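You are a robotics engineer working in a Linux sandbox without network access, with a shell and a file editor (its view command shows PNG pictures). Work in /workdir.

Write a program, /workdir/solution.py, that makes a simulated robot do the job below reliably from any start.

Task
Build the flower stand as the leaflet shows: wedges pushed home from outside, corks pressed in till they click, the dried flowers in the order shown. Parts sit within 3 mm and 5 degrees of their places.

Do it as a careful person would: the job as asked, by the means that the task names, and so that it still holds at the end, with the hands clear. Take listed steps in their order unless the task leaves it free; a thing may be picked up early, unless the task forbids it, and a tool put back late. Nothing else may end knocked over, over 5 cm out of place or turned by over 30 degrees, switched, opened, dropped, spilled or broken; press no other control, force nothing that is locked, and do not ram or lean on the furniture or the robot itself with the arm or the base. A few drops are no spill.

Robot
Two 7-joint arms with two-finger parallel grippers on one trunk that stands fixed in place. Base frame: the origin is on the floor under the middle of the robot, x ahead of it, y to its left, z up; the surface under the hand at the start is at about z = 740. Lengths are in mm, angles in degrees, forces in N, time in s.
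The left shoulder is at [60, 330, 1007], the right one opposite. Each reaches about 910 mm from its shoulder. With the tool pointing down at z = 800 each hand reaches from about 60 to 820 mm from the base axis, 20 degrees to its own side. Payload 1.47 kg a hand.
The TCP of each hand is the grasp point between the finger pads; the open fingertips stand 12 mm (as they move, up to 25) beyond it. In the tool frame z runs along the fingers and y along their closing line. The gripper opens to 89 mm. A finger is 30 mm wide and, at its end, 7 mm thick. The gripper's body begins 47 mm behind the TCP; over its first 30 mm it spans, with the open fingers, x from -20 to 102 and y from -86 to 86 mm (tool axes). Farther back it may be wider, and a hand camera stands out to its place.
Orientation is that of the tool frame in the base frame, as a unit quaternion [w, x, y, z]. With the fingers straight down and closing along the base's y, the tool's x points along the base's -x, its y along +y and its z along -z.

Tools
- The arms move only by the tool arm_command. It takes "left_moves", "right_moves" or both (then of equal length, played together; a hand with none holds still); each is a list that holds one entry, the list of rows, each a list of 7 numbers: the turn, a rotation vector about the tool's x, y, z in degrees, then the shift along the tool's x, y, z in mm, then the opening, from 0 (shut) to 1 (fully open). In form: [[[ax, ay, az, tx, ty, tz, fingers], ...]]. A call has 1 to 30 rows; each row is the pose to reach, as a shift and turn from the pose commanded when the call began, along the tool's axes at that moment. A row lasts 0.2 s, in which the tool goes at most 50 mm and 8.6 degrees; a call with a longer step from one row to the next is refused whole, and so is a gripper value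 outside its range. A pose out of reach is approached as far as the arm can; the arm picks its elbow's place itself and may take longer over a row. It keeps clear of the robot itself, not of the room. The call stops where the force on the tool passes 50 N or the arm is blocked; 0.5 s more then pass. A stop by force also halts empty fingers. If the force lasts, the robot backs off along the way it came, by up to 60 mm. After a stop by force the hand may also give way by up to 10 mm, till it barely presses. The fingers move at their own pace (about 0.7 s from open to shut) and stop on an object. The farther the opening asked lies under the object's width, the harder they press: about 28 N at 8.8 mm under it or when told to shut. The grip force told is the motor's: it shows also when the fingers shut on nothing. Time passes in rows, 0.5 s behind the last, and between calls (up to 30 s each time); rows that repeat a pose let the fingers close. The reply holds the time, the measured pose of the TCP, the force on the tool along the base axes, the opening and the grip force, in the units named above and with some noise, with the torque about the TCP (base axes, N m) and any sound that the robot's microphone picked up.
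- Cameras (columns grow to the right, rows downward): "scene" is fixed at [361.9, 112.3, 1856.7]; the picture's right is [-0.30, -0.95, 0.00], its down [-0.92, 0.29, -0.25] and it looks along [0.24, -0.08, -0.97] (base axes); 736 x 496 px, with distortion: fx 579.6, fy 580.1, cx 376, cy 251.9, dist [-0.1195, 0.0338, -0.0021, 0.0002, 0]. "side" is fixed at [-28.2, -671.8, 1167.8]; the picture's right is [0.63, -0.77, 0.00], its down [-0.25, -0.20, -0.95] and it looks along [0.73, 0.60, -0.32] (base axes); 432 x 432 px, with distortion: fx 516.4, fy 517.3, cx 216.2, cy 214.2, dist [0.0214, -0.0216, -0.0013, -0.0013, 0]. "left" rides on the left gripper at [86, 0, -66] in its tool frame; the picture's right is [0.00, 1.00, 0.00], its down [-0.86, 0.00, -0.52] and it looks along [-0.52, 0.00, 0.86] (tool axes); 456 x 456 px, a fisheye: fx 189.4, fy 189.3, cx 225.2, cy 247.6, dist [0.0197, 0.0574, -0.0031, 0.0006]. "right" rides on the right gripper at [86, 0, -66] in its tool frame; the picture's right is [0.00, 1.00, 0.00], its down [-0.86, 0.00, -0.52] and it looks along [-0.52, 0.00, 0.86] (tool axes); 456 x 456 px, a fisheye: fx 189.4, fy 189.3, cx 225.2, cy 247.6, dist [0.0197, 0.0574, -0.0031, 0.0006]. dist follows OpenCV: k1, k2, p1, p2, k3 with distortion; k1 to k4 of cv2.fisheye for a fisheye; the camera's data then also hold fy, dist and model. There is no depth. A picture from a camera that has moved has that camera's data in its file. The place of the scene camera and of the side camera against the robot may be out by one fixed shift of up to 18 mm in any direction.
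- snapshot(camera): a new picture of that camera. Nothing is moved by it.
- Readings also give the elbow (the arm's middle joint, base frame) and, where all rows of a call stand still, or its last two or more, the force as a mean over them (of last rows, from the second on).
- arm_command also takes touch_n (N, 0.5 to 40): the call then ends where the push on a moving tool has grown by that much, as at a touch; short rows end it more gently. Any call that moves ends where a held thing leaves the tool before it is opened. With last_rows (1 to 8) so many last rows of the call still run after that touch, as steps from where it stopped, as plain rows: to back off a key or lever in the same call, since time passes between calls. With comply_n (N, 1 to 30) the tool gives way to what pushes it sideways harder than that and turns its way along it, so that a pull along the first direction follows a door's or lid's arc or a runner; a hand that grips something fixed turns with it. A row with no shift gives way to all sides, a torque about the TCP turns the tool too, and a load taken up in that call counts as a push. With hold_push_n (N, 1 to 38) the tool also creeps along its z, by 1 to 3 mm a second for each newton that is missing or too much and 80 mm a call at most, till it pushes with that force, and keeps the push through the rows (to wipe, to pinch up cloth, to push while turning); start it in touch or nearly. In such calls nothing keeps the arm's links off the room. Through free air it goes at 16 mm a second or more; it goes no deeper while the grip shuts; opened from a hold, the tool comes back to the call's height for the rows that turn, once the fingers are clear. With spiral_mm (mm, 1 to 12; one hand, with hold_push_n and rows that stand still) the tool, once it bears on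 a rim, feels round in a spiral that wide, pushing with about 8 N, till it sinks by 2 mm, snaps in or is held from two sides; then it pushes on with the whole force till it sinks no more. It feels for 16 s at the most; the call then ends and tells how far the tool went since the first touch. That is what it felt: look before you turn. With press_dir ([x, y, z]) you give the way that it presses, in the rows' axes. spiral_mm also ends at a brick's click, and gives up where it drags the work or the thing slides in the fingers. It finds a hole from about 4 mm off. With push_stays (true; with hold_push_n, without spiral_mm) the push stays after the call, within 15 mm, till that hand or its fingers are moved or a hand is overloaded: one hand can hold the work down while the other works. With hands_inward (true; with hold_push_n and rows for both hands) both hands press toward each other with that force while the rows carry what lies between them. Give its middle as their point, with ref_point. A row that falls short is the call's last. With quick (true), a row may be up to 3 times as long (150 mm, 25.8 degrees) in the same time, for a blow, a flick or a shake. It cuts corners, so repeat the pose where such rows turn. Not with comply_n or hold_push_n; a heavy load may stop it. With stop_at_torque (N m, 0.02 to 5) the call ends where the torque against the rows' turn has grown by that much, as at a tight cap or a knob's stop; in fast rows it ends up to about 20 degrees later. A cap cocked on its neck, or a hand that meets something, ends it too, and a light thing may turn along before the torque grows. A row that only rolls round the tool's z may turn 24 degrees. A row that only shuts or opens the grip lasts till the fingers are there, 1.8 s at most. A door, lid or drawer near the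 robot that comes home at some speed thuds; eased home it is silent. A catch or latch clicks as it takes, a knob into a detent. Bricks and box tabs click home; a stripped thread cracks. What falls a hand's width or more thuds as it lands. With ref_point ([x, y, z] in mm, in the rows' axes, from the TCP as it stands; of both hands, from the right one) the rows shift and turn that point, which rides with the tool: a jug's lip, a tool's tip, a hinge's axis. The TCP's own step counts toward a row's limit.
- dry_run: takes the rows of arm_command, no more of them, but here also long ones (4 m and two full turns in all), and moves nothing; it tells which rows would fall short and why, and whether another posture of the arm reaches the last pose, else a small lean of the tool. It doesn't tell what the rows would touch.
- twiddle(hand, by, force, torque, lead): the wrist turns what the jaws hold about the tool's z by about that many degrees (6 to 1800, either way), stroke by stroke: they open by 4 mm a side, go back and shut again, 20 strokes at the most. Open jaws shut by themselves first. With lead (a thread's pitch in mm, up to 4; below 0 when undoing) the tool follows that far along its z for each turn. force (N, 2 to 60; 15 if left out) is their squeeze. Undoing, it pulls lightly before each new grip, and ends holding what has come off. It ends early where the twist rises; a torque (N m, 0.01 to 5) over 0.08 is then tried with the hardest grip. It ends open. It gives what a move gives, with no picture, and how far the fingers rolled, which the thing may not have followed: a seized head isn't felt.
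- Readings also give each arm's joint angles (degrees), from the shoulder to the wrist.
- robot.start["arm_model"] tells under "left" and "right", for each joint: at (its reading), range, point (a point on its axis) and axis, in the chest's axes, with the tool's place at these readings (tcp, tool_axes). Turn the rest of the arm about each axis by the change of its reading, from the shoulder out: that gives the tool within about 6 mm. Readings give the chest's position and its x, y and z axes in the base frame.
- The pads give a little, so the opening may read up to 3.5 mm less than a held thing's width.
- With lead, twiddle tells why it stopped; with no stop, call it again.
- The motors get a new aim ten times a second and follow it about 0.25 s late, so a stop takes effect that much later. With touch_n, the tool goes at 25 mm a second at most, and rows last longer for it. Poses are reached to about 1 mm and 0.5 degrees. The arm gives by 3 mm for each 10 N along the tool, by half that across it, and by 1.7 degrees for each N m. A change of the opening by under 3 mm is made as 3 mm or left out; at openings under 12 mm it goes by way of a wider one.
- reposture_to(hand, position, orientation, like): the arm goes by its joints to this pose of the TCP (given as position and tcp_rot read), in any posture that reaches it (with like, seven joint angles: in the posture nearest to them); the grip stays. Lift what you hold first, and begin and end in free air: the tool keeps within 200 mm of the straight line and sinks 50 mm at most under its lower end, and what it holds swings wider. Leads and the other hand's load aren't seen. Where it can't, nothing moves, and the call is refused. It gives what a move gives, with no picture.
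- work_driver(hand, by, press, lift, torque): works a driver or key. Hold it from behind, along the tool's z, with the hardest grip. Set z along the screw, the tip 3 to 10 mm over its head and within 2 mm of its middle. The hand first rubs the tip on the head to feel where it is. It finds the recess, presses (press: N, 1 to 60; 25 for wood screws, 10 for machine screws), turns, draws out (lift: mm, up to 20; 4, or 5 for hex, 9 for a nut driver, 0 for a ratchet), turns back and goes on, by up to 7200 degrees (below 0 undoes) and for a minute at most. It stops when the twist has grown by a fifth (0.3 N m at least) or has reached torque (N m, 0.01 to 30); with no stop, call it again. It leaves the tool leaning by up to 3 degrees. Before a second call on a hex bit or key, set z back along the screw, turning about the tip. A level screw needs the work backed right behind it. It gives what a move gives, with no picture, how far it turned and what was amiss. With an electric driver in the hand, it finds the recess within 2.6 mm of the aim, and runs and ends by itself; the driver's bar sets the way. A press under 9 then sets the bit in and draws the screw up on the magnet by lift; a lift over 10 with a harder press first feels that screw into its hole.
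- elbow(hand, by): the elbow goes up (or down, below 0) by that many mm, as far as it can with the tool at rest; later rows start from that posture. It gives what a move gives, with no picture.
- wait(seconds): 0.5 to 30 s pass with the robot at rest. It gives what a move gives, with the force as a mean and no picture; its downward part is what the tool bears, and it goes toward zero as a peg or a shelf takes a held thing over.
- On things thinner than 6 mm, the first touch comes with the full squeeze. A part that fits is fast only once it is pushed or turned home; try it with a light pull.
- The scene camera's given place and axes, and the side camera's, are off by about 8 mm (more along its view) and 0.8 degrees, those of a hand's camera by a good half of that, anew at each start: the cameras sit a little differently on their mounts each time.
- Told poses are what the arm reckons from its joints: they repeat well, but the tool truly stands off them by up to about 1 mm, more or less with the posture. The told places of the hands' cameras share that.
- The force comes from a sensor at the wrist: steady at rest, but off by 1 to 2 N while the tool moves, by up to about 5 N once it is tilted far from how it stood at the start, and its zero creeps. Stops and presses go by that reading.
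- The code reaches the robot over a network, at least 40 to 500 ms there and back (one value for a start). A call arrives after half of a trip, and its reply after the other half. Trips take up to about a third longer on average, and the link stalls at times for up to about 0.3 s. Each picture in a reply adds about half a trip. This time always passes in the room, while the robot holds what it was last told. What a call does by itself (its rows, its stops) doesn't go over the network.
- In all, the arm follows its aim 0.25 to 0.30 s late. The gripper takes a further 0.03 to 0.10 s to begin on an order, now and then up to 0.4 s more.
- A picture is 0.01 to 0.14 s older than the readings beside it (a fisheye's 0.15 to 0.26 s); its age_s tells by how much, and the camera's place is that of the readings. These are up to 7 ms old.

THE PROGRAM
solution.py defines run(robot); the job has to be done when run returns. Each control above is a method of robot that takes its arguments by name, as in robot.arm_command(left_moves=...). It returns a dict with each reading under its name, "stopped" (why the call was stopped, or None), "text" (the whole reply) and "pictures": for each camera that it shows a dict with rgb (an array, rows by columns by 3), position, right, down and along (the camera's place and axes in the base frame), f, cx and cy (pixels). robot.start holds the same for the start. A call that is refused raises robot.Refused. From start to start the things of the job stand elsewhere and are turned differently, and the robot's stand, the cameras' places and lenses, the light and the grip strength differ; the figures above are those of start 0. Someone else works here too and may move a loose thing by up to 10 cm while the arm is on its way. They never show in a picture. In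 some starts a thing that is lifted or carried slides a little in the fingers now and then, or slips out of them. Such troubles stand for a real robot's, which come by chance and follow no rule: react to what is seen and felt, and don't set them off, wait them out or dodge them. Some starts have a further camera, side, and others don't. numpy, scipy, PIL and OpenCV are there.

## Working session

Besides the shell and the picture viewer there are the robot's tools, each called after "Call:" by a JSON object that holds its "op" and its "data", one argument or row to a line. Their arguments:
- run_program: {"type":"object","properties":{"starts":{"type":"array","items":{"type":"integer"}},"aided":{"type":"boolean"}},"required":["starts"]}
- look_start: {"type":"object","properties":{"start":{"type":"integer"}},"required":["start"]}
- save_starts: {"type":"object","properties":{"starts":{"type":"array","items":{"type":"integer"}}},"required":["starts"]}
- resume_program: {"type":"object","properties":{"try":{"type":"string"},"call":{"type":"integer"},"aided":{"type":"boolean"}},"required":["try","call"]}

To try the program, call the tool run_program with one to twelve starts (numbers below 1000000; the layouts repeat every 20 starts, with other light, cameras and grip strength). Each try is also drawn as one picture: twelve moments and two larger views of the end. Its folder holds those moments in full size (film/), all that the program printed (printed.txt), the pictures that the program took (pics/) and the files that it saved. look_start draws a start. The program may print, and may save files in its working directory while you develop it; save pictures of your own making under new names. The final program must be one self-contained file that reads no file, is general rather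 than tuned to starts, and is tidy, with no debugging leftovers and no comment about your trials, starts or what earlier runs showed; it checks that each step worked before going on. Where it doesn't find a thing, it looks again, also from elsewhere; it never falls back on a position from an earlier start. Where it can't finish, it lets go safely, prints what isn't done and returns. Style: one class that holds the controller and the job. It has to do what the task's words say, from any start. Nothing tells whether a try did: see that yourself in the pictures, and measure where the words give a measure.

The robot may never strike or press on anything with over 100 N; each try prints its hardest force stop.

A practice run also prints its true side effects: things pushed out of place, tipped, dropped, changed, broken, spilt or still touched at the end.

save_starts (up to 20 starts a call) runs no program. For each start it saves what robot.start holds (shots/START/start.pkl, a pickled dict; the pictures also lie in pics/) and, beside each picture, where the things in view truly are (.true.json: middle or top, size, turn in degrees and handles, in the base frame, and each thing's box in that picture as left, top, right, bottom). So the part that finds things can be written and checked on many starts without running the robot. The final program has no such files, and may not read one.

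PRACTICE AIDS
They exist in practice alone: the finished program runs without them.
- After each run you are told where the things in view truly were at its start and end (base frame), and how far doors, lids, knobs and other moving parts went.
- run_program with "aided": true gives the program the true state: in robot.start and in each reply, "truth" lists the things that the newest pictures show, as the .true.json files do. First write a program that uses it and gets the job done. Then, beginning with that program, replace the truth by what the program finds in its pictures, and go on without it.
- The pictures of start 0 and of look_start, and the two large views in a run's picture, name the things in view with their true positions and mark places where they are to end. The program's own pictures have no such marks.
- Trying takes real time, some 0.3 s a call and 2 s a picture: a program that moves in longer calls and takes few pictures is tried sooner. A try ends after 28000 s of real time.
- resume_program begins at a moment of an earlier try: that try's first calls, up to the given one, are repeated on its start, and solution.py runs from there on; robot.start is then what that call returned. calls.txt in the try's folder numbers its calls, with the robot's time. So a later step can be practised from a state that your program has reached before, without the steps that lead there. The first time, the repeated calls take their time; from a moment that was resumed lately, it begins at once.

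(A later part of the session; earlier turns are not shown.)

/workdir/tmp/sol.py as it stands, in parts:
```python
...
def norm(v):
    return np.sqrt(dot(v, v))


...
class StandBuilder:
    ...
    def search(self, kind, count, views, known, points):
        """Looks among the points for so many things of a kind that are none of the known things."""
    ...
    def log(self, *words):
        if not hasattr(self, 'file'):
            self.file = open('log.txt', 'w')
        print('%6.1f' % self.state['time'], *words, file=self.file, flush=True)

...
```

View /workdir/runs/016_start157/film.png

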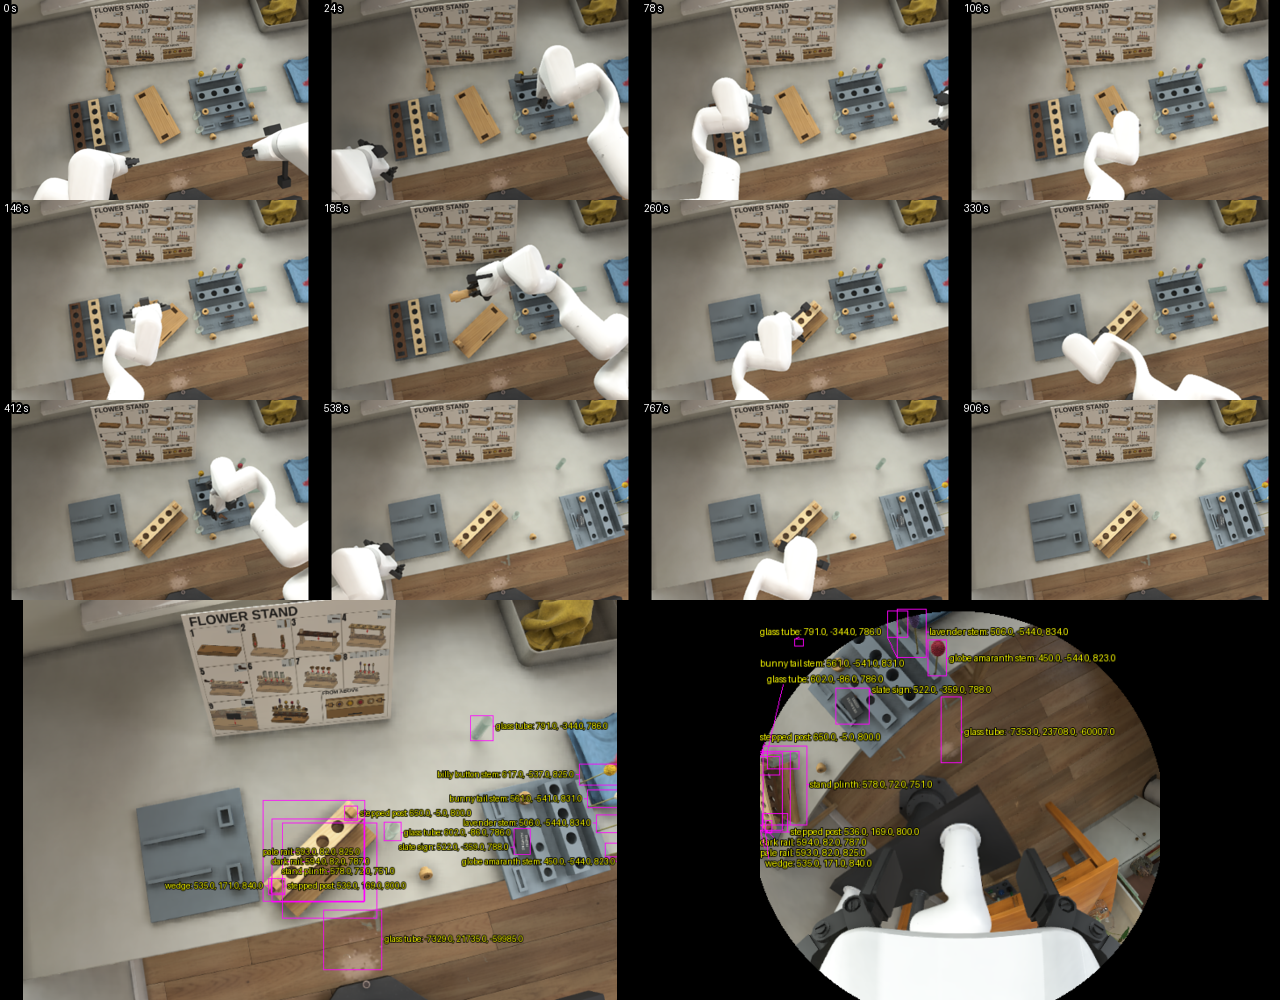

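```bash
cd /workdir; W=250 ./lg.py 16 157 350 470 j T | cut -c1-250
```

```text
352 #156 r r7 [531.2 173.7 928.7] l0 J [47 52 0 46 0 82 14] T [0.05, 0.02, 0.0] w 58.0
 pinched 30.0
#157Lr  k26 sight 0.66 0.64 0.36 0.41 moved 0.5 plin 0.66/125 pale 0.78/208 dark 0.43/49 post 0.56/36 post 0.42/47 wedg 0.52/75
 sight plinth (578.2 70.9 751.4) y-57 t0L ERR[0.2 -1.1 0.4 y0 t0] | wedge (534.7 170.4 840.5) y123 t0L ERR[-0.3 -0.6 0.5 y0 t0]
 check wedg 0.52/0.09
 PLAN wedge right seat 0 cost 17.4 grasp 3 [574. -237. 758.]
359 #158 r r25 [574. -255. 841.3] l0 J [36 21 -29 115 14 48 92] T [0.07, 0.03, 0.01] w 12.4
#159Lr  k27 confirm wedge edges 0.54 fill 0.66 moved 1.0
 confirm wedge (573.5 -237.6 758.0) y-94 t0L ERR[-0.5 -0.6 0.0 y-0 t0]
362 #160 r r13 t3 [572.4 -255.5 780.4] l0 J [33 28 -26 117 19 40 90] T [0.02, 0.0, 0.01] w 12.4
363 #161 r r1 [572.2 -255.5 780.2] l0 J [33 28 -26 117 19 40 90] T [0.02, 0.02, 0.01] w 6.4
365 #162 r r5 [572. -256. 825.4] l0 J [35 22 -28 116 15 45 92] T [0.03, 0.03, 0.0] w 6.0
367 #163 r r4 [571.9 -255.9 900.9] l0 J [37 15 -31 112 9 56 96] T [0.02, 0.02, 0.0] w 0.0 stopped in row 4 (right hand): the held thing left the tool; the commanded pose is now the measured one thud
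368 SETBACK the wedge slipped out of the fingers
370 #164 r r1 [571.9 -255.9 900.7] l0 J [37 15 -31 112 9 56 96] T [0.04, 0.01, 0.0] w 88.8
372 #165 r repost [568.4 -239.9 860.5] l25 J [10 7 1 138 19 11 153] T [0.13, 0.0, 0.08] w 88.8
373 #166 r r1 [568.7 -239.3 836.8] l25 J [9 10 3 138 24 7 149] T [0.03, 0.02, 0.03] w 88.8
#167Lr 374 #168 r r1 [568.3 -239.7 836.7] l25 J [9 10 3 138 23 7 149] T [0.05, 0.02, 0.04] w 88.8
376 #169 r repost [570.3 -217.8 833.] l0 J [13 20 0 115 0 45 92] T [0.11, -0.02, 0.01] w 88.8
#170Lr 382 #171 r r24 [575.4 -234.5 835.6] l25 J [5 34 15 92 -25 77 -30] T [0.03, 0.03, -0.02] w 88.8
#172Lr  k28 tray parts tray [0.58] [0.7 0.9 0.]
 search wedge 134 124 [578.3 -202.7 752.2] fill 0.81 edges 0.53 False
 inspect wedge (578.3 -202.7 752.2) y46 t89 ERR[1.3 0.3 1.2 y0 t-1]
 way out wedge 1946 [7.3] []
 PLAN wedge right seat None cost 72.4 grasp 68 loose [578. -203. 752.] park [490. -393. 744.]
388 #173 r r3 [575.2 -233.6 886.] l25 J [5 30 16 90 -24 82 -32] T [0.05, 0.01, -0.01] w 49.6
392 #174 r repost [591.1 -202.9 883.8] l12 J [-7 30 24 90 -9 73 -161] T [0.03, 0.0, 0.0] w 49.6
393 #175 r r3 [591.2 -202.1 834.4] l12 J [-7 34 24 94 -11 66 -160] T [0.04, -0.02, 0.0] w 49.6
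#176Lr  k29 confirm wedge edges 0.58 fill 0.78 moved 1.0
 confirm wedge (577.5 -203.1 751.9) y45 t89 ERR[0.5 -0.1 0.9 y0 t-1]
397 #177 r r14 t3 [577.7 -203.1 775.5] l12 J [-7 37 23 100 -13 58 -158] T [0.04, -0.01, 0.0] w 49.6 TOUCH14
398 #178 r r2 t2 [577.7 -203.1 775.5] l12 J [-7 37 23 100 -13 58 -158] T [0.01, -0.01, 0.01] w 49.6 TOUCH2
400 #179 r r1 [579.8 -202.5 780.7] l11 J [-7 37 23 100 -13 58 -158] F [-0.1, -0.6, 7.8] T [0.03, -0.13, -0.01] w 0.0
403 #180 r r7 [590.6 -203.6 834.4] l12 J [-7 34 24 94 -11 66 -160] T [0.02, -0.02, -0.01] w 49.6
 SETBACK the fingers missed the wedge
406 #181 r r10 [592.6 -215.6 831.3] l0 J [-3 25 17 109 -9 48 -122] T [0.0, -0.03, 0.01] w 88.8
#182Lr 412 #183 r r24 [592. -197.7 833.2] l25 J [18 45 -5 73 1 87 -6] T [0.11, 0.01, -0.06] w 88.8
#184Lr 418 #185 r r24 [575.2 -218.7 832.7] l25 J [20 19 -16 119 44 44 72] T [0.07, -0.09, -0.02] w 88.8
#186Lr  k30 tray parts tray [0.6] [-0.1 0.3 -0.]
 search wedge 177 119 [574.8 -208.5 751.] fill 0.85 edges 0.52 True
 inspect wedge (574.8 -208.5 751.0) y40 t90L ERR[0.8 0.5 0.0 y0 t0]
 way out wedge 1671 [18.1 17. 17.2 17.7 18.3 17.8 17.2 17.3 17. 17.7 17.8 17.7 18.3] []
 PLAN wedge right seat None cost 82.8 grasp 68 loose [575. -208. 751.] park [478. -457. 743.]
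433 #187 r r19 [577. -207.9 833.] l0 J [22 22 -10 112 5 46 10] T [0.05, -0.05, 0.01] w 47.6
#188Lr  k31 confirm wedge edges 0.54 fill 0.81 moved 1.2
 confirm wedge (573.8 -209.1 751.0) y39 t90L ERR[-0.2 -0.1 0.0 y0 t0]
436 #189 r r13 t3 [575.8 -209.1 773.6] l0 J [21 28 -8 114 7 38 8] T [0.05, 0.0, 0.0] w 47.6
437 #190 r r2 t2 [575.6 -209.6 772.1] l0 J [21 28 -8 115 7 38 8] T [0.06, -0.03, -0.01] w 47.6
439 #191 r r1 [576.5 -207.8 773.2] l0 J [21 28 -8 114 7 38 8] F [0.1, 0.1, 3.5] T [-0.01, 0.04, 0.57] w 20.8
441 #192 r r5 [575.3 -209.4 816.1] l0 J [22 23 -9 114 6 44 9] F [0.0, -0.4, -5.7] T [0.17, 0.44, -0.01] w 20.4 crash
444 #193 r r14 [536. -366.2 842.] l1 J [19 12 -24 125 8 44 56] F [0.9, -0.3, -3.7] T [0.01, 0.04, 0.25] w 18.4 crash, thud
445 #194 r r13 [535.1 -369.6 842.4] l1 J [19 12 -24 125 8 44 57] T [0.05, -0.01, 0.0] w 0.0 stopped in row 1 (right hand): the held thing left the tool; the commanded pose is now the measured one
446 SETBACK the wedge slipped out of the fingers
448 #195 r r1 [535.1 -369.4 842.5] l1 J [19 12 -24 125 8 44 57] T [0.08, -0.01, -0.01] w 88.8
450 #196 r repost [533.3 -371.7 857.3] l25 J [-21 12 7 124 31 51 64] T [0.03, -0.01, 0.02] w 88.8
#197Lr 456 #198 r r24 [538.3 -363.6 857.3] l25 J [-11 25 16 102 -22 76 -26] T [-0.02, 0.06, -0.01] w 88.8
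#199Lr 460 #200 r r18 [531.6 -362.1 857.7] l25 J [-18 5 20 135 -43 36 -83] T [0.07, 0.06, 0.0] w 88.8
#201Lr  k32 tray parts tray [0.08] [-1.4 -2. 0.]
 gone globe amaranth -0.8458214564067009
 gone tube -0.9454644374303288
 gone tube -0.31965292175561083
 gone cork -0.9430211858521496
 gone cork -0.9421063560877865
 gone cork -0.3684859568996921
 gone sign -0.8526815571184859
 tube ends 0.00
 search tube 19 7 [606.6 -343.9 891.3] fill -4.45 edges 0.07 False
 tube ends -0.01
 search tube 12 4 [492.8 -525.6 876.5] fill -2.99 edges 0.13 False
 tube ends 0.10
 search tube 8 4 [479.8 -306.2 895.1] fill -2.21 edges 0.32 False
 tube ends 0.00
 search tube 4 3 [649.5 -466.2 902.6] fill -4.73 edges 0.08 False
 search cork 304 69 [614.3 -493.4 854.8] fill 0.93 edges 0.16 False
 search cork 235 48 [612.9 -393.3 784.6] fill 0.69 edges 0.51 False
 search cork 187 43 [613.6 -478.6 854.7] fill 0.88 edges 0.18 False
 search cork 144 40 [521.6 -339.2 880.5] fill 0.08 edges 0.12 False
 search cork 104 23 [558.5 -516.8 845.5] fill 0.74 edges 0.19 False
 search cork 81 18 [616. -377.5 867.4] fill 0.04 edges 0.21 False
 search cork 63 14 [567.4 -424.5 865.4] fill 0.20 edges 0.14 False
 search wedge 5 2 [581.6 -403.1 881.4] fill -1.49 edges 0.19 False
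 search wedge 3 1 [597.3 -375.5 884.9] fill -1.60 edges 0.19 False
 search wedge 2 1 [641.3 -361.6 887.5] fill -1.67 edges 0.18 False
 inspect globe amaranth LOST | tube LOST | tube LOST | cork LOST | cork LOST | cork LOST | wedge LOST | sign LOST
```

```bash
cd /workdir; cat > tmp/t36.py <<'EOF'
import re,glob,numpy as np,collections
rx=re.compile(r'\s*([\d.]+) +#(\d+) ([lr]) (\S+)(.*?)\[([^\]]*)\] lean (\d+) J \[[^\]]*\] F \[([^\]]*)\] T \[([^\]]*)\] w ([\d.]+)(.*)')
D=collections.defaultdict(list); loose=[]
for d in sorted(glob.glob('runs/01[2346]_start*')):
    L=open(d+'/log.txt').read().split('\n'); kind=None; prev=None; st=0
    for l in L:
        m=re.search(r'PLAN (.*?) (left|right) seat',l)
        if m: kind=m[1]; lo='loose' in l; st=0; continue
        if ' confirm ' in l and kind: st=1; prev=None; continue
        if 'SETBACK' in l and st==2 and lo: loose.append((d[5:],kind,g0['w']-8,g1['w'],'missed'))
        if 'SETBACK' in l: st=0
        m=rx.match(l)
        if not m or not st: continue
        c=dict(t=float(m[1]),F=np.array(m[8].split(','),float),T=np.array(m[9].split(','),float),w=float(m[10]),touch='touch' in m[5],rest=m[11],rows=m[4])
        if st==1:
            if prev and not c['touch'] and c['rows']=='rows1': g0,g1,st=prev,c,2
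            prev=c
        elif st==2:
            if c['w']>g1['w']+3: continue
            D[kind].append((np.linalg.norm(g1['F']-g0['F']),np.linalg.norm(g1['T']-g0['T']),-(c['F']-g0['F'])[2],np.linalg.norm(c['F']-g0['F']),np.linalg.norm(c['T']-g0['T']),d[5:],c['t'],c['rest'][:40])); st=0
            if lo: loose.append((d[5:],kind,round(g0['w']-8),g1['w'],c['w']))
for k,v in D.items():
    a=np.array([x[:5] for x in v]); print(k,len(v),'gripF gripT weight liftF liftT  med',np.median(a,0).round(2),'p95',np.percentile(a,95,0).round(2),'max',a.max(0).round(2))
    for x in v:
        if x[3]>(2.2 if 'rail' in k else 1.5) or x[4]>0.15: print('     ',np.round(x[:5],2),*x[5:])
for x in loose: print(x)
EOF
python3 tmp/t36.py
```

```text
post 112 gripF gripT weight liftF liftT  med [0.24 0.03 0.4  0.5  0.03] p95 [0.53 0.06 0.8  0.83 0.08] max [1.42 0.09 1.2  1.21 0.11]
dark rail 50 gripF gripT weight liftF liftT  med [0.3  0.03 0.6  0.67 0.03] p95 [0.6  0.08 1.   1.09 0.08] max [4.07 0.17 1.2  1.3  0.13]
pale rail 51 gripF gripT weight liftF liftT  med [0.3  0.04 0.7  0.73 0.03] p95 [1.39 0.09 0.95 1.   0.07] max [2.49 0.1  1.1  1.1  0.1 ]
wedge 166 gripF gripT weight liftF liftT  med [0.3  0.03 0.2  0.37 0.03] p95 [1.95 0.07 0.88 1.   0.09] max [3.56 0.59 5.7  5.71 0.48]
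      [0.37 0.02 2.1  2.32 0.13] 013_start107 455.9   
      [1.69 0.06 1.8  2.08 0.08] 013_start116 406.4   
      [3.56 0.59 5.7  5.71 0.48] 016_start157 440.6   crash
tube 209 gripF gripT weight liftF liftT  med [0.32 0.02 0.4  0.51 0.04] p95 [0.66 0.07 0.8  0.83 0.09] max [1.1  0.1  0.9  1.07 0.13]
billy button 48 gripF gripT weight liftF liftT  med [0.31 0.04 0.05 0.33 0.03] p95 [0.99 0.08 0.56 0.72 0.09] max [1.12 0.12 0.8  1.   0.13]
cork 194 gripF gripT weight liftF liftT  med [0.3  0.03 0.2  0.37 0.04] p95 [0.86 0.07 0.6  0.79 0.08] max [2.1  0.12 2.1  2.17 0.16]
      [2.1  0.09 2.1  2.17 0.1 ] 012_start96 841.9   
      [0.85 0.08 0.1  1.05 0.16] 013_start103 848.8   
lavender 49 gripF gripT weight liftF liftT  med [0.36 0.03 0.1  0.36 0.04] p95 [0.73 0.08 0.66 0.81 0.09] max [0.97 0.12 1.   1.09 0.11]
globe amaranth 50 gripF gripT weight liftF liftT  med [0.3  0.03 0.1  0.39 0.04] p95 [0.66 0.07 0.6  0.86 0.1 ] max [2.31 0.18 0.7  1.15 0.16]
      [0.58 0.07 0.4  1.15 0.16] 016_start148 1009.1   
bunny tail 52 gripF gripT weight liftF liftT  med [0.3  0.03 0.15 0.39 0.03] p95 [0.94 0.06 0.69 0.83 0.09] max [1.85 0.09 0.9  1.03 0.13]
sign 43 gripF gripT weight liftF liftT  med [0.3  0.03 0.3  0.46 0.04] p95 [0.83 0.06 0.6  0.9  0.09] max [2.46 0.09 0.7  1.22 0.17]
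      [0.22 0.01 0.7  1.22 0.17] 014_start124 824.4   
('012_start85', 'wedge', 6, 6.3, 6.3)
('012_start85', 'wedge', 14, 14.1, 14.1)
('012_start86', 'wedge', 14, 15.2, 15.2)
('012_start89', 'wedge', 14, 14.1, 14.1)
('012_start90', 'wedge', 16, 15.1, 15.1)
('012_start92', 'wedge', 42, 41.6, 41.6)
('012_start92', 'wedge', 14, 14.1, 14.1)
('012_start92', 'tube', 24, 24.3, 24.3)
('012_start92', 'cork', 28, 29.6, 29.6)
('012_start92', 'cork', 30, 30.4, 30.4)
('012_start92', 'cork', 22, 20.7, 20.7)
('012_start92', 'cork', 30, 30.4, 30.4)
('012_start92', 'cork', 28, 28.9, 28.9)
('012_start92', 'cork', 32, 30.0, 30.0)
('012_start96', 'cork', 30, 29.3, 29.3)
('012_start99', 'wedge', 14, 13.9, 13.9)
('013_start101', 'wedge', 14, 14.8, 14.8)
('013_start103', 'wedge', 42, 42.0, 42.0)
('013_start105', 'wedge', 6, 6.0, 6.0)
('013_start107', 'wedge', 9, 8.3, 8.3)
('013_start108', 'wedge', 14, 13.9, 13.9)
('013_start112', 'wedge', 14, 13.9, 13.9)
('013_start112', 'wedge', 8, 7.5, 7.5)
('013_start112', 'tube', 24, 24.5, 24.5)
('013_start113', 'wedge', 16, 15.2, 15.2)
('013_start115', 'wedge', 38, 38.4, 38.4)
('013_start115', 'wedge', 8, 8.0, 8.0)
('013_start117', 'wedge', 16, 14.8, 14.8)
('013_start118', 'post', 16, 16.0, 16.0)
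('014_start126', 'wedge', 16, 14.8, 14.8)
('014_start127', 'post', 44, 46.0, 46.0)
('014_start127', 'post', 30, 30.0, 30.0)
('014_start127', 'post', 30, 30.0, 30.0)
('014_start127', 'cork', 30, 30.0, 30.0)
('014_start128', 'wedge', 14, 14.0, 14.0)
('014_start129', 'wedge', 14, 14.0, 14.0)
('014_start130', 'wedge', 16, 15.2, 15.2)
('014_start135', 'wedge', 8, 8.0, 8.0)
('014_start135', 'wedge', 38, 19.9, 19.9)
('014_start138', 'post', 16, 16.0, 16.0)
('014_start139', 'wedge', 14, 14.0, 14.0)
('016_start141', 'wedge', 16, 15.2, 15.2)
('016_start143', 'wedge', 42, 42.2, 42.2)
('016_start145', 'wedge', 6, 6.5, 6.5)
('016_start148', 'wedge', 14, 14.1, 14.1)
('016_start149', 'wedge', 14, 14.0, 14.0)
('016_start150', 'wedge', 16, 15.1, 15.1)
('016_start151', 'tube', 24, 24.3, 24.3)
('016_start152', 'wedge', 42, 42.0, 42.0)
('016_start152', 'wedge', 8, 8.1, 8.1)
('016_start152', 'tube', 24, 24.9, 24.9)
('016_start153', 'wedge', 14, 13.9, 13.9)
('016_start157', 'wedge', 41.6, 0.0, 'missed')
('016_start157', 'wedge', 40, 20.8, 20.4)
('016_start160', 'tube', 24, 24.8, 24.8)
```

```bash
cd /workdir; cat tmp/v.py | head -20; ./py tmp/v.py 16 157 30 31
```

```text
"""v.py run start keep [r] : shows the views of a kept moment with the model"""
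from replay import *
run,s=int(sys.argv[1]),int(sys.argv[2]); ims=[]
for a in sys.argv[3:]:
    if a=='plain': continue
    b,views,k=restore(run,s,int(a))
    for v in views: ims.append(label(show(b,v,plain='plain' in sys.argv),'%d k%s %s'%(s,a,k['tag'])))
save(ims[:9],3)
```

View /workdir/tmp/o.png

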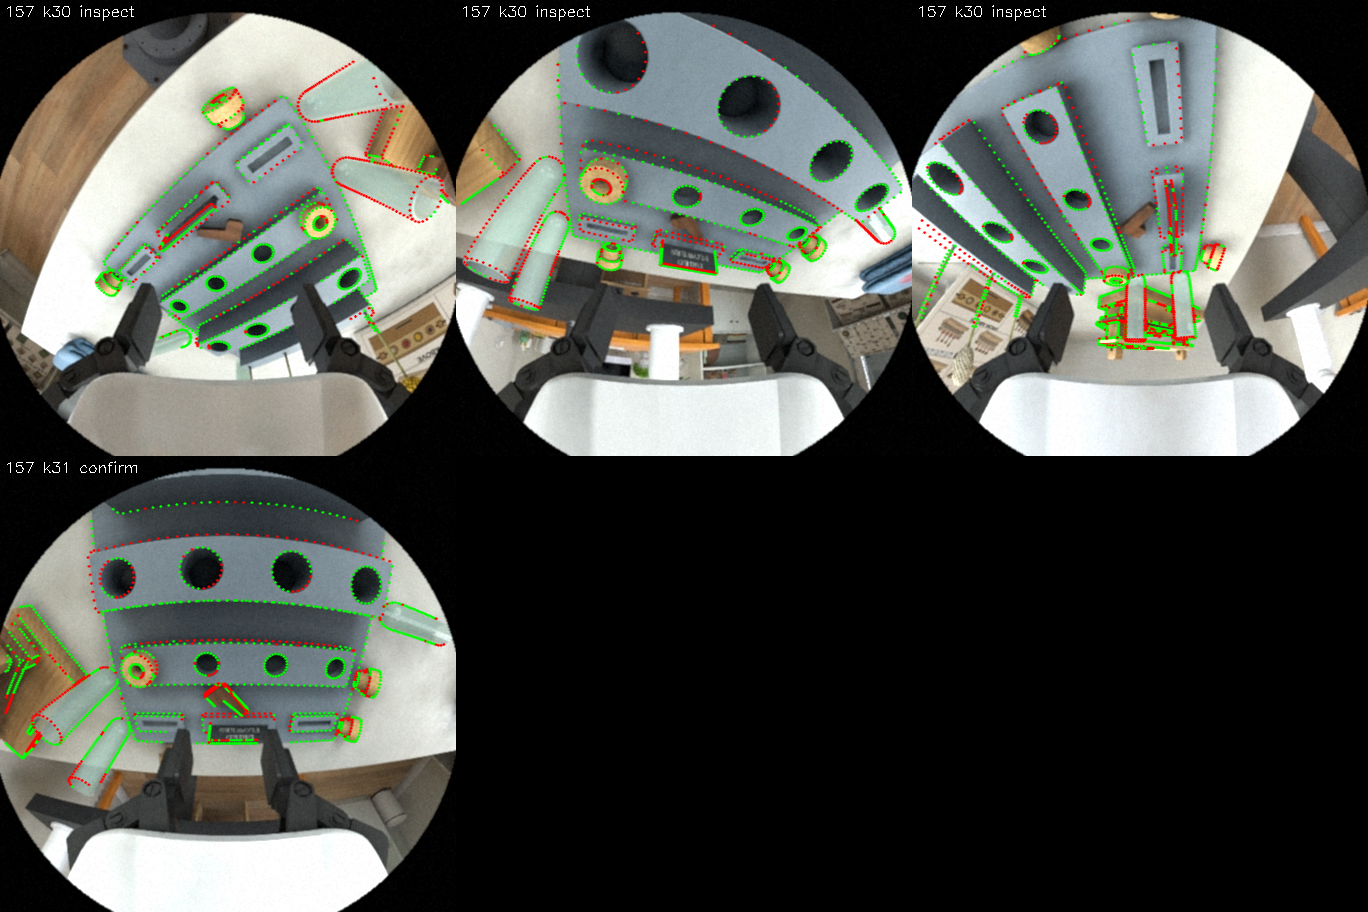

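```bash
cd /workdir; cat src/12_kit.py; cat src/17_grasp.py
```

```text
# ---------------------------------------------------------------- the kit

TABLE, EDGE_TO_LEAFLET = 740.0, 450.0
POST_X, ROW_Y, TUBE_X = 104.0, 18.0, (-66.0, -22.0, 22.0, 66.0)
TRAY_Y = (-84.0, -28.0, 28.0, 84.0)
ON_FACE = [turn(X, 90), turn(X, -90)]


def rail_shape(colour, slot_width):
    holes = [hole(oblong(16.8, slot_width, 10, x)) for x in (-POST_X, POST_X)]
    holes += [hole(circle(25.4, 10, x)) for x in TUBE_X]
    return shape(colour, [block(244, 48, 0, 10)], holes=holes, spacing=4, order=2, levels=(0, 16))


def post_shape():
    profile = [(27, 0), (30, 1.5), (30, 16), (42, 16), (42, 36), (30, 36), (30, 71.5), (25, 74), (20, 74),
               (20, 105), (14, 108)]
    slot = np.array([[8, -3.4, 84], [8, 3.4, 84], [8, 3.4, 94.7], [8, -3.4, 94.7]])
    solids = [block(16, 30, 0, 72), block(16, 42, 16, 36), block(16, 20, 72, 106), block(16, 14, 106, 108)]
    return shape('oak', solids, [body(*[oblong(16, *ring) for ring in profile])],
                 [hole(slot, -X), hole(carry(turn(Z, 180), slot), X)], 2.5, [turn(Y, 90), turn(X, 90)], 2)


def wedge_shape():
    rings = [oblong(top, 6, x, -top / 2) for top, x in ((7, -24), (10, 0), (20, 0), (20, 14))]
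    solids = [block(14, 6, 0, 20, x=7), block(24, 6, 0, 7, x=-12), block(12, 6, 7, 8.5, x=-6)]
    return shape('walnut', solids, [body(*[carry(turn(Y, 90), ring) for ring in rings])], spacing=1.5,
                 rests=[*ON_FACE, turn(Y, 18), turn(Y, -18), turn(X, 180) @ turn(Y, -28)],
                 levels=(0, 8, 90))


def stem_shape(colour, length, width, head):
    """A dried flower of that length, with a head of that width and height."""
    angles = np.radians(np.linspace(-80, 80, 9))
    bloom = turned(*zip(width * np.cos(angles), length - head / 2 + head / 2 * np.sin(angles)))
    stalk = turned((3, 0), (3, length - head))
    stalk.facets = stalk.facets[:0]
    solids = [rod(3, 0, length - head), rod(0.55 * width, length - head + 1, length - 1),
              rod(0.9 * width, length - 0.7 * head, length - 0.3 * head)]
    lying = turn(Y, np.degrees(np.arccos((width - 3) / (2 * length - head))))
    model = shape(colour, solids, [bloom, stalk], spacing=4, rests=[lying], order=24)
    model.corners = np.r_[model.corners, circle(3, 0)]
    model.neck, model.radius = length - head, length
    return model


SHAPES = {
    'rail tray': shape('slate', [block(260, 240, 0, 8), *[block(45, 31.5, 8, 24.8, x, -80) for x in (-65, 65)],
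                                 *[block(8, 140, 8, 16, x, 42.5) for x in (-44, 44)]], spacing=6, levels=[0]),
    'parts tray': shape('slate', [block(260, 240, 0, 8), block(35, 202, 8, 20, -35), block(41, 208, 8, 39, 35),
                                  block(19, 188, 8, 47, 100), block(20, 71, 8, 13.5, -100),
                                  *[block(20, 52, 8, 13.5, -100, y) for y in (-82, 82)]], spacing=6, levels=[0],
                        holes=[hole(circle(width, z, x, y))
                               for width, z, x in ((19.5, 20, -35), (25.8, 39, 35)) for y in TRAY_Y]),
    'plinth': shape('oak', [block(244, 100, 0, 22)], spacing=4, levels=[0],
                    holes=[*[hole(oblong(16.3, 30.3, 22, x, ROW_Y)) for x in (-POST_X, POST_X)],
                           hole(oblong(57.6, 5, 22, 0, -38))]),
    'dark rail': rail_shape('walnut', 30.6),
    'pale rail': rail_shape('oak', 20.4),
    'post': post_shape(),
    'wedge': wedge_shape(),
    'tube': shape('glass', [rod(25, 7, 92), rod(18, 1, 7)], spacing=3, rests=[turn(Y, 90), turn(Y, 72)], order=24,
                  bodies=[turned((9, 0), (15.5, 1.2), (20.5, 3.8), (23.8, 7.3), (25, 11.5), (25, 92))]),
    'cork': shape('oak', [rod(28, 0, 11), rod(19, -10, 0)], [turned((17, -10), (21, -6), (21, 0), (28, 0), (28, 11))],
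                  [hole(circle(12.3, 11))], 3, [turn(Y, tilt) for tilt in (62, 90, 180)], 24, (0, 8, 10)),
    'lavender': stem_shape('purple', 164, 14.5, 44),
    'billy button': stem_shape('yellow', 143, 23.5, 24),
    'globe amaranth': stem_shape('crimson', 144, 20.5, 25),
    'bunny tail': stem_shape('cream', 156, 19.5, 36),
    'sign': shape('slate', [block(56, 4, 0, 30)], rests=ON_FACE[:1], order=2, levels=(0, 8, 16)),
}
FLAT_THINGS = ('rail tray', 'parts tray', 'plinth')
LARGE_THINGS = ('plinth', 'pale rail', 'dark rail', 'rail tray', 'parts tray')
FLOWERS = ('lavender', 'billy button', 'globe amaranth', 'bunny tail')
KIT = (*LARGE_THINGS, 'post', 'post', *FLOWERS, *['tube'] * 4, *['cork'] * 4, 'wedge', 'wedge', 'sign')

# Poses that are easily taken for each other, and where things lie against others in the kit as it is laid out.
LOOK_ALIKES = {'plinth': [turn(Z, 180)], 'rail': [shift(-44), shift(44)], 'tray': [turn(Z, 90 * k) for k in (1, 2, 3)]}
LAID_OUT = {'dark rail': ('pale rail', [turn(Z, angle) @ shift(0, 85) for angle in (0, 180)]),
            'rail tray': ('dark rail', [turn(Z, angle) @ shift(0, -85, -16) for angle in (0, 180)]),
            'sign': ('parts tray', [shift(-100, 0, 8) @ turn(Z, -90)]),
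            **{flower: ('parts tray', [shift(100, y, 8) for y in TRAY_Y]) for flower in FLOWERS}}


# ---------------------------------------------------------------- grasps and seats

def grasps(width, rows, frame=pose(), cost=0.0, plays=(10, 6)):
    """Ways to hold a thing, with the fingers closing along the frame's y and the camera on either side.

    A row holds the tool's tilt toward the frame's x, the x and z of a point on the fingertips' edge, how far the
    edge's middle lies from that point, and how far short of its seat the thing is let go; None where it can't be
    seated in this grasp. A play is how much wider than the thing the fingers open.
    """
    return [Record(pose=frame @ shift(x, 0, z) @ turn(Y, 180 + tilt) @ shift(aside) @ turn(Z, side)
                   @ shift(z=-fingertip(width)), width=width, least=max(width - 2.5, width / 2),
                   opening=width + play, short=short, cost=cost + 1.5 * (play < plays[0]))
            for tilt, x, z, aside, short in rows for side in (0, 180) for play in plays]


def seen_from_below(options, cost):
    """The grasps, made dearer as far as they put the camera over the thing, from where it sees little of it."""
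    return [Record(**{**vars(grasp), 'cost': grasp.cost + cost * max(0, grasp.pose[2, 0]) * (grasp.short is not None)})
            for grasp in options]


def stem_grasps(neck):
    """By the stalk, just under the head; the fingers stop above the cork, and the flower slides the rest."""
    rows = [(90, -10, neck - 2.5, -16, 136.5 - neck), (75, -9, neck - 5, -16, 138 - neck)]
    lying = [(90, -3.5, neck - 3, -16, 137 - neck), (90, -2, 85, 0, None), (90, -2, 50, 0, None)]
    return grasps(3, rows, plays=[13]) + grasps(3, lying, cost=3, plays=[13])


def leaning_grasps(flower):
    """Grasps all along the stalk of a lying flower, which keep the fingers off its head and off the table."""
    slope = flower.rests[1][2, 2]
    rows = [(tilt, -0.3 - slope * z, z, -16 if tilt <= 90 else 16, None) for tilt in range(30, 151, 15)
            for z in np.arange(flower.neck - (33 - tilt / 3 if tilt <= 90 else 32), 10, -12)]
    return grasps(3, rows, cost=2, plays=[10])


ACROSS, BACK_ACROSS = turn(Z, -90), turn(Z, 90)
WEDGE_ENDS = [(90, -1.8, 1.5, 16, None), (90, -1.8, 0, 4, None), (90, -1.8, 12, -16, None)]
POST_GRASPS = (grasps(16, [(0, 0, 80, 0, 0), (15, 0, 82, 0, 0), (30, 0, 84, 0, 0)], ACROSS, plays=(14, 6))
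               + grasps(20, [(0, 0, 80, 0, 0), (15, 0, 82, 0, 0), (30, 0, 86, 0, 0)], cost=0.5, plays=(14, 6))
               + grasps(20, [(30, -6.5, 88, -16, 0), (45, -6.5, 91, -16, 0), (60, -6.5, 100, -16, 0),
                             (90, -6.5, 108, -16, 0)], cost=1)
               + grasps(30, [(90, -6.5, 54, 0, None), (120, -6.5, 46, 16, None), (135, -6.5, 53, 16, None)], cost=1)
               + grasps(16, [(45, -8, 85, -16, 0), (90, -8, 55, 0, None)], ACROSS, cost=2, plays=[10]))
SIGN_GRASPS = (grasps(56, [(tilt, x, 12.5, 16, 0) for tilt, x in ((20, 10), (30, 4), (45, 2), (60, -3))], ACROSS)
               + grasps(56, [(55, -0.9, 28, -16, 4), (90, -1, 12.5, 16, 0)], ACROSS, cost=5, plays=[8])
               + grasps(56, [(0, 0, 12.5, 0, None), (90, -1, 1.5, 16, None)], ACROSS, plays=[8]))
RAIL_GRASPS = (grasps(48, [(0, 0, -2, 0, 0), (15, 0, 0, 0, 0), (30, 0, 2, 0, 0)], plays=(12, 6))
               + grasps(48, [(0, 0, 1.5, 0, 0), (15, 0, 5.5, 0, 0)], cost=1, plays=(12, 6))
               + grasps(48, [(0, 26, -2, 0, 0), (0, 26, 1.5, 0, 0)], cost=1, plays=(12, 6)))
GRASPS = {
    'post': seen_from_below(POST_GRASPS, 18),
    'dark rail': RAIL_GRASPS,
    'pale rail': RAIL_GRASPS,
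    'wedge': (grasps(6, [(0, -3, 7.5, -16, 7), (-15, 1.5, 4, -16, 7), (15, -3, 11, -16, 7)])
              + grasps(6, [(0, -3, 11, -16, 7), (-15, 1.5, 7, -16, 7), (-30, 6.5, 4, -16, 7), (-30, 6.5, 7, -16, 7),
                           (30, -3, 17.5, -16, 7)], cost=1.5, plays=[10])
              + grasps(6, [(0, 13, 7.5, 16, None), (-18, 0, 8, 0, None), (18, 0, 10, 0, None), (90, -4, 10, 0, None),
                           (150, 7, 13, 0, None)], cost=1, plays=[10])
              + [grasp for frame in (ACROSS, BACK_ACROSS) for grasp in
                 grasps(38, WEDGE_ENDS, shift(-5) @ frame, plays=(8, 5))
                 + grasps(20, [(90, -1.8, z, 0, None) for z in (0, -10, 10)], shift(7, 0, 10) @ frame @ turn(X, 90),
                          cost=1, plays=[8])]),
    'tube': (grasps(25, [(0, 0, 72, 0, 0), (15, 0, 75, 0, 0), (30, 0, 76, 6, 0)])
             + grasps(25, [(30, -10.5, 81, -16, 5), (45, -10.5, 87, -16, 6), (60, -10.5, 92, -16, 6),
                           (90, -10.5, 99, -16, 3)], cost=1, plays=[7])
             + grasps(25, [(90, -8, 50, 0, None), (120, -10.5, 40, 16, None), (135, -10.5, 46, 16, None)], plays=[8])),
    'cork': (grasps(28, [(0, 0, 1.5, 0, 0), (15, 8, 1.5, 16, 0)])
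             + grasps(28, [(0, 0, 4.5, 0, 0), (30, 4.5, 1.5, 16, 0), (30, 8.7, -2, 16, 0), (45, 5, -1.5, 16, 0),
                           (60, -2, 0.5, 16, 0), (45, 10.5, -11, 16, 0), (60, 3.5, -9, 16, 0), (75, -3, -7, 16, 0),
                           (90, -6, 5, 0, None), (180, 0, 9.5, 0, None), (135, 10.5, 9.5, -16, None),
                           (150, 14.5, 9.5, -16, None)], cost=1, plays=[8])),
    **{flower: stem_grasps(SHAPES[flower].neck) for flower in FLOWERS},
    'sign': seen_from_below(SIGN_GRASPS, 4),
}
NUDGE = 20.0
PINCHES = grasps(30, [(tilt, 0, 14, 0, 0) for tilt in (0, -15, 15, -30, 30)], shift(-1) @ ACROSS, plays=[28])
NUDGES = [grasp for opening in (56, 30) for side in (-1, 1) for grasp in
          grasps(opening, [(tilt, 14 + NUDGE, 9, -15, 0) for tilt in (0, 15, 30)], shift(y=side * (opening / 2 + 4)),
                 plays=[0])]
PRESSES = grasps(0, [(0, 0, 11, 0, 0), (12, 8, 11, 16, 0), (25, 8, 11, 16, 0)], plays=[0])
DRAGS = [grasp for frame, width in ((pose(), 20), (turn(Z, 180), 20), (ACROSS, 16), (BACK_ACROSS, 16))
         for grasp in grasps(width, [(0, 0, 80, 0, 0), (15, 0, 82, 0, 0)], frame, plays=[12])
         + grasps(width, [(0, 0, 86, 0, 0), (15, 0, 90, 0, 0), (30, 0, 94, 0, 0)], frame, cost=3, plays=[12])]


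def fitting(seats, into, entry, slack, parked, tries):
    """How a kind of part goes on the stand, and on the table.

    That is: its seats in the plinth's frame, the kind of part that takes it, from where it comes to its seat, the
    shifts and turns that it can make there, the ways in which it may be put down for a new grasp, and by what steps
    it is tried farther aside when it doesn't go in.
    """
    return Record(seats=seats, into=into, entry=np.array(entry, float), slack=slack, parked=parked,
                  asides=tries * np.array([(0, 0), (0, 0), (1, 0), (-1, 0), (0, 1), (0, -1), (2, 0), (-2, 0)]))


STEPS = {
    'post': fitting([shift(x, ROW_Y, 6) for x in (-POST_X, POST_X)], 'plinth', 26 * Z, (0.2, (0.5, 0.5, 0.7)),
                    [pose(), turn(Y, 90)], 0.7),
    'dark rail': fitting([shift(0, ROW_Y, 42)], 'plinth', 82 * Z, (0.4, 0.15), [pose()], 0.65),
    'pale rail': fitting([shift(0, ROW_Y, 80)], 'plinth', 44 * Z, (0.5, 0.15), [pose()], 0.65),
    'wedge': fitting([shift(0, ROW_Y, 90.3) @ turn(Z, angle) @ shift(POST_X + 8) for angle in (0, 180)], 'post',
                     (38, 0, 2.3), ((3, 0.3, 0.5), 1.5), [turn(X, 8), turn(X, -8), pose(), *ON_FACE], 0.7),
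    'tube': fitting([shift(x, ROW_Y, 22) for x in TUBE_X], 'pale rail', 78 * Z, (0.3, 0.3), [turn(Y, 90), pose()], 3),
    'cork': fitting([shift(x, ROW_Y, 114) for x in TUBE_X], 'tube', 19 * Z, (0.6, 1.0), [pose(), turn(Y, 90)], 1.5),
    **{flower: fitting([shift(x, ROW_Y, 25)], 'cork', 112 * Z, ((1.5, 1.5, 1), (2.5, 2.5, 0.1)),
                       SHAPES[flower].rests[1:], 5)
       for flower, x in zip(FLOWERS, TUBE_X)},
    'sign': fitting([shift(0, -38, 12)], 'plinth', 19 * Z, (0.5, (2, 0.2, 0.5)), [pose(), ON_FACE[0]], 0.8),
}
DETOUR = 14.0
```

```bash
cd /workdir; W=220 ./lg.py 16 143 785 850 j | cut -c1-220; grep -h "pressed" runs/01[2346]*/log.txt | awk '{print $3,$4}' | sort | uniq -c
```

```text
788 #326 r r25 [520.5 6.9 891.4] l60 J [62 38 -8 90 -52 82 -51] w 27.5
#327Lr  k66 slid 0.43 0.54 [0.9 -1.1 0.7] [-0. 1.1 0.]
 sight 0.57 0.56 0.32 0.25 moved 0.5 plin 0.69/115 pale 0.59/84 dark 0.49/114 post 0.38/16 post 0.50/93 tube 0.41/20 tube 0.36/19 tube 0.34/21 tube 0.37/24 cork 0.53/17 cork 0.43/13 wedg 0.60/53 cork 0.43/21
 sight plinth (522.4 -74.3 751.4) y-82 t0L ERR[-0.6 0.7 0.4 y0 t0] | cork (531.0 -6.5 874.1) y128 t0L
791 #328 r r3 [520.8 6.8 884.3] l60 J [62 39 -8 90 -52 82 -50] w 27.5
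793 #329 r r4 t5 [520.5 7.9 873.3] l60 J [62 40 -7 90 -52 81 -49] w 27.5 TOUCH4
 lowered cork left 4.4 [0. 0. 0.]
795 #330 r r7 [488.3 47.8 903.3] l60 J [66 41 -6 84 -50 88 -51] w 35.7
#331Lr  k67 sight 0.56 0.54 0.24 0.26 moved 0.3 plin 0.69/137 pale 0.65/91 dark 0.43/114 post 0.38/19 post 0.54/87 tube 0.32/19 tube 0.48/20 tube 0.24/17 tube 0.30/21 cork 0.47/27 cork 0.33/36 cork 0.42/34 wedg 0.48/38
 sight plinth (522.6 -74.5 751.2) y-82 t0L ERR[-0.4 0.5 0.2 y0 t0] | wedge (524.9 35.0 840.6) y98 t0 ERR[-0.1 0.0 0.6 y0 t0]
 check cork 0.33/0.68
800 #332 r r11 [528.3 14.1 929.9] l25 J [46 36 -2 73 -19 86 -51] w 0.0
#333Lr  k68 sight 0.65 0.63 0.34 0.33 moved 0.4 plin 0.72/148 pale 0.73/135 dark 0.38/44 post 0.54/46 tube 0.21/5 tube 0.20/24 cork 0.59/24 cork 0.60/52 wedg 0.47/42
 sight plinth (522.9 -74.6 751.4) y-82 t0L ERR[-0.1 0.4 0.4 y0 t0] | wedge (525.4 35.7 840.6) y98 t1 ERR[0.4 0.7 0.6 y-0 t1]
 check cork 0.60/0.85
804 #334 r r10 t3 [530.1 -2.9 894.6] l25 J [45 35 -2 80 -19 80 -50] w 0.0 TOUCH10
806 #335 r r4 hold_push_n=16 [5.302e+02 -7.000e-01 8.930e+02] l24 J [45 35 -2 81 -19 78 -49] F [-0.9, 0.0, 14.2] w 0.0
808 #336 r r4 hold_push_n=27 [530.5 1.1 892.2] l24 J [44 34 -2 82 -20 78 -49] F [-1.3, 1.5, 25.4] w 0.0
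809 #337 r r4 hold_push_n=38 [531. 3.5 891.4] l23 J [44 34 -2 83 -20 76 -48] F [-1.1, 3.5, 36.9] w 0.0
811 #338 r r7 [531.5 4. 891.3] l23 J [44 34 -2 83 -20 76 -48] F [-1.4, 3.5, 41.1] w 0.0
814 #339 r r7 [526.9 -4.9 908.4] l25 J [44 34 -2 81 -20 81 -50] w 0.0
 pressed 38 False
 SETBACK the cork did not click
816 #340 r r7 [522.9 12.5 929.9] l25 J [45 29 1 84 -24 78 -60] w 0.0
#341Lr  k69 sight 0.57 0.55 0.28 0.30 moved 0.6 plin 0.74/147 pale 0.67/112 dark 0.41/75 post 0.11/1 post 0.50/50 tube 0.22/19 tube 0.33/8 tube 0.08/8 tube 0.22/25 cork 0.49/33 cork 0.59/52 cork 0.09/5 wedg 0.28/46
 sight plinth (523.1 -75.1 751.2) y-82 t0L ERR[0.1 -0.1 0.2 y0 t0] | wedge (525.3 34.2 840.6) y98 t0 ERR[0.3 0.2 0.6 y0 t0]
 check cork 0.59/0.84
820 #342 r r10 t3 [529.9 -4.1 894.4] l25 J [43 30 0 90 -25 72 -60] w 0.0 TOUCH10
822 #343 r r4 hold_push_n=16 [529.7 -1.2 892.8] l25 J [43 30 0 90 -25 70 -59] F [-1.1, 0.7, 15.0] w 0.0
823 #344 r r4 hold_push_n=27 [5.294e+02 7.000e-01 8.921e+02] l24 J [43 29 1 91 -25 69 -58] F [-1.6, 1.9, 26.3] w 0.0
825 #345 r r4 hold_push_n=38 [529.9 3. 891.5] l24 J [43 29 1 91 -25 68 -58] F [-1.4, 3.3, 36.3] w 0.0
827 #346 r r7 [529.7 3.4 891.3] l23 J [43 29 1 92 -25 68 -58] F [-1.9, 2.0, 42.1] w 0.0
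829 #347 r r7 [525.8 -6. 907.6] l25 J [43 28 1 90 -25 73 -60] w 0.0
 pressed 38 False
 SETBACK the cork did not click
832 #348 r r7 [529.1 -1.5 931.6] l12 J [37 24 4 91 -14 69 -68] w 0.0
#349Lr  k70 sight 0.64 0.62 0.38 0.39 moved 0.5 plin 0.77/121 pale 0.72/128 dark 0.77/71 post 0.48/46 tube 0.33/5 tube 0.14/5 tube 0.08/13 tube 0.18/20 cork 0.48/19 cork 0.55/60 cork 0.29/5 wedg 0.25/45
 sight plinth (522.7 -75.3 751.1) y-82 t0L ERR[-0.3 -0.3 0.1 y0 t0] | wedge (525.4 32.7 840.4) y98 t1 ERR[0.4 -2.3 0.4 y0 t1]
 check cork 0.55/0.86
836 #350 r r10 t3 [532.6 -9.2 893.] l12 J [35 26 4 95 -14 63 -68] w 0.0 TOUCH10
837 #351 r r4 hold_push_n=16 [532.8 -7.3 891.4] l11 J [35 25 4 96 -14 62 -68] F [-0.9, 0.3, 14.4] w 0.0
839 #352 r r4 hold_push_n=27 [533.1 -5.3 890.5] l11 J [35 25 4 97 -14 60 -68] F [-1.2, 1.4, 26.1] w 0.0
840 #353 r r4 hold_push_n=38 [534.1 -4. 889.6] l11 J [35 25 4 97 -14 59 -67] F [-1.7, 1.4, 37.3] w 0.0 snap
843 #354 r r7 [528.7 -10.9 908.8] l12 J [35 24 4 95 -14 65 -68] w 0.0
 pressed 38 True
 PLAN cork right seat 2 cost 19.7 grasp 5 [599. -405. 759.]
      1 0 False
      5 16 True
     96 27 True
     13 38 False
     71 38 True
```

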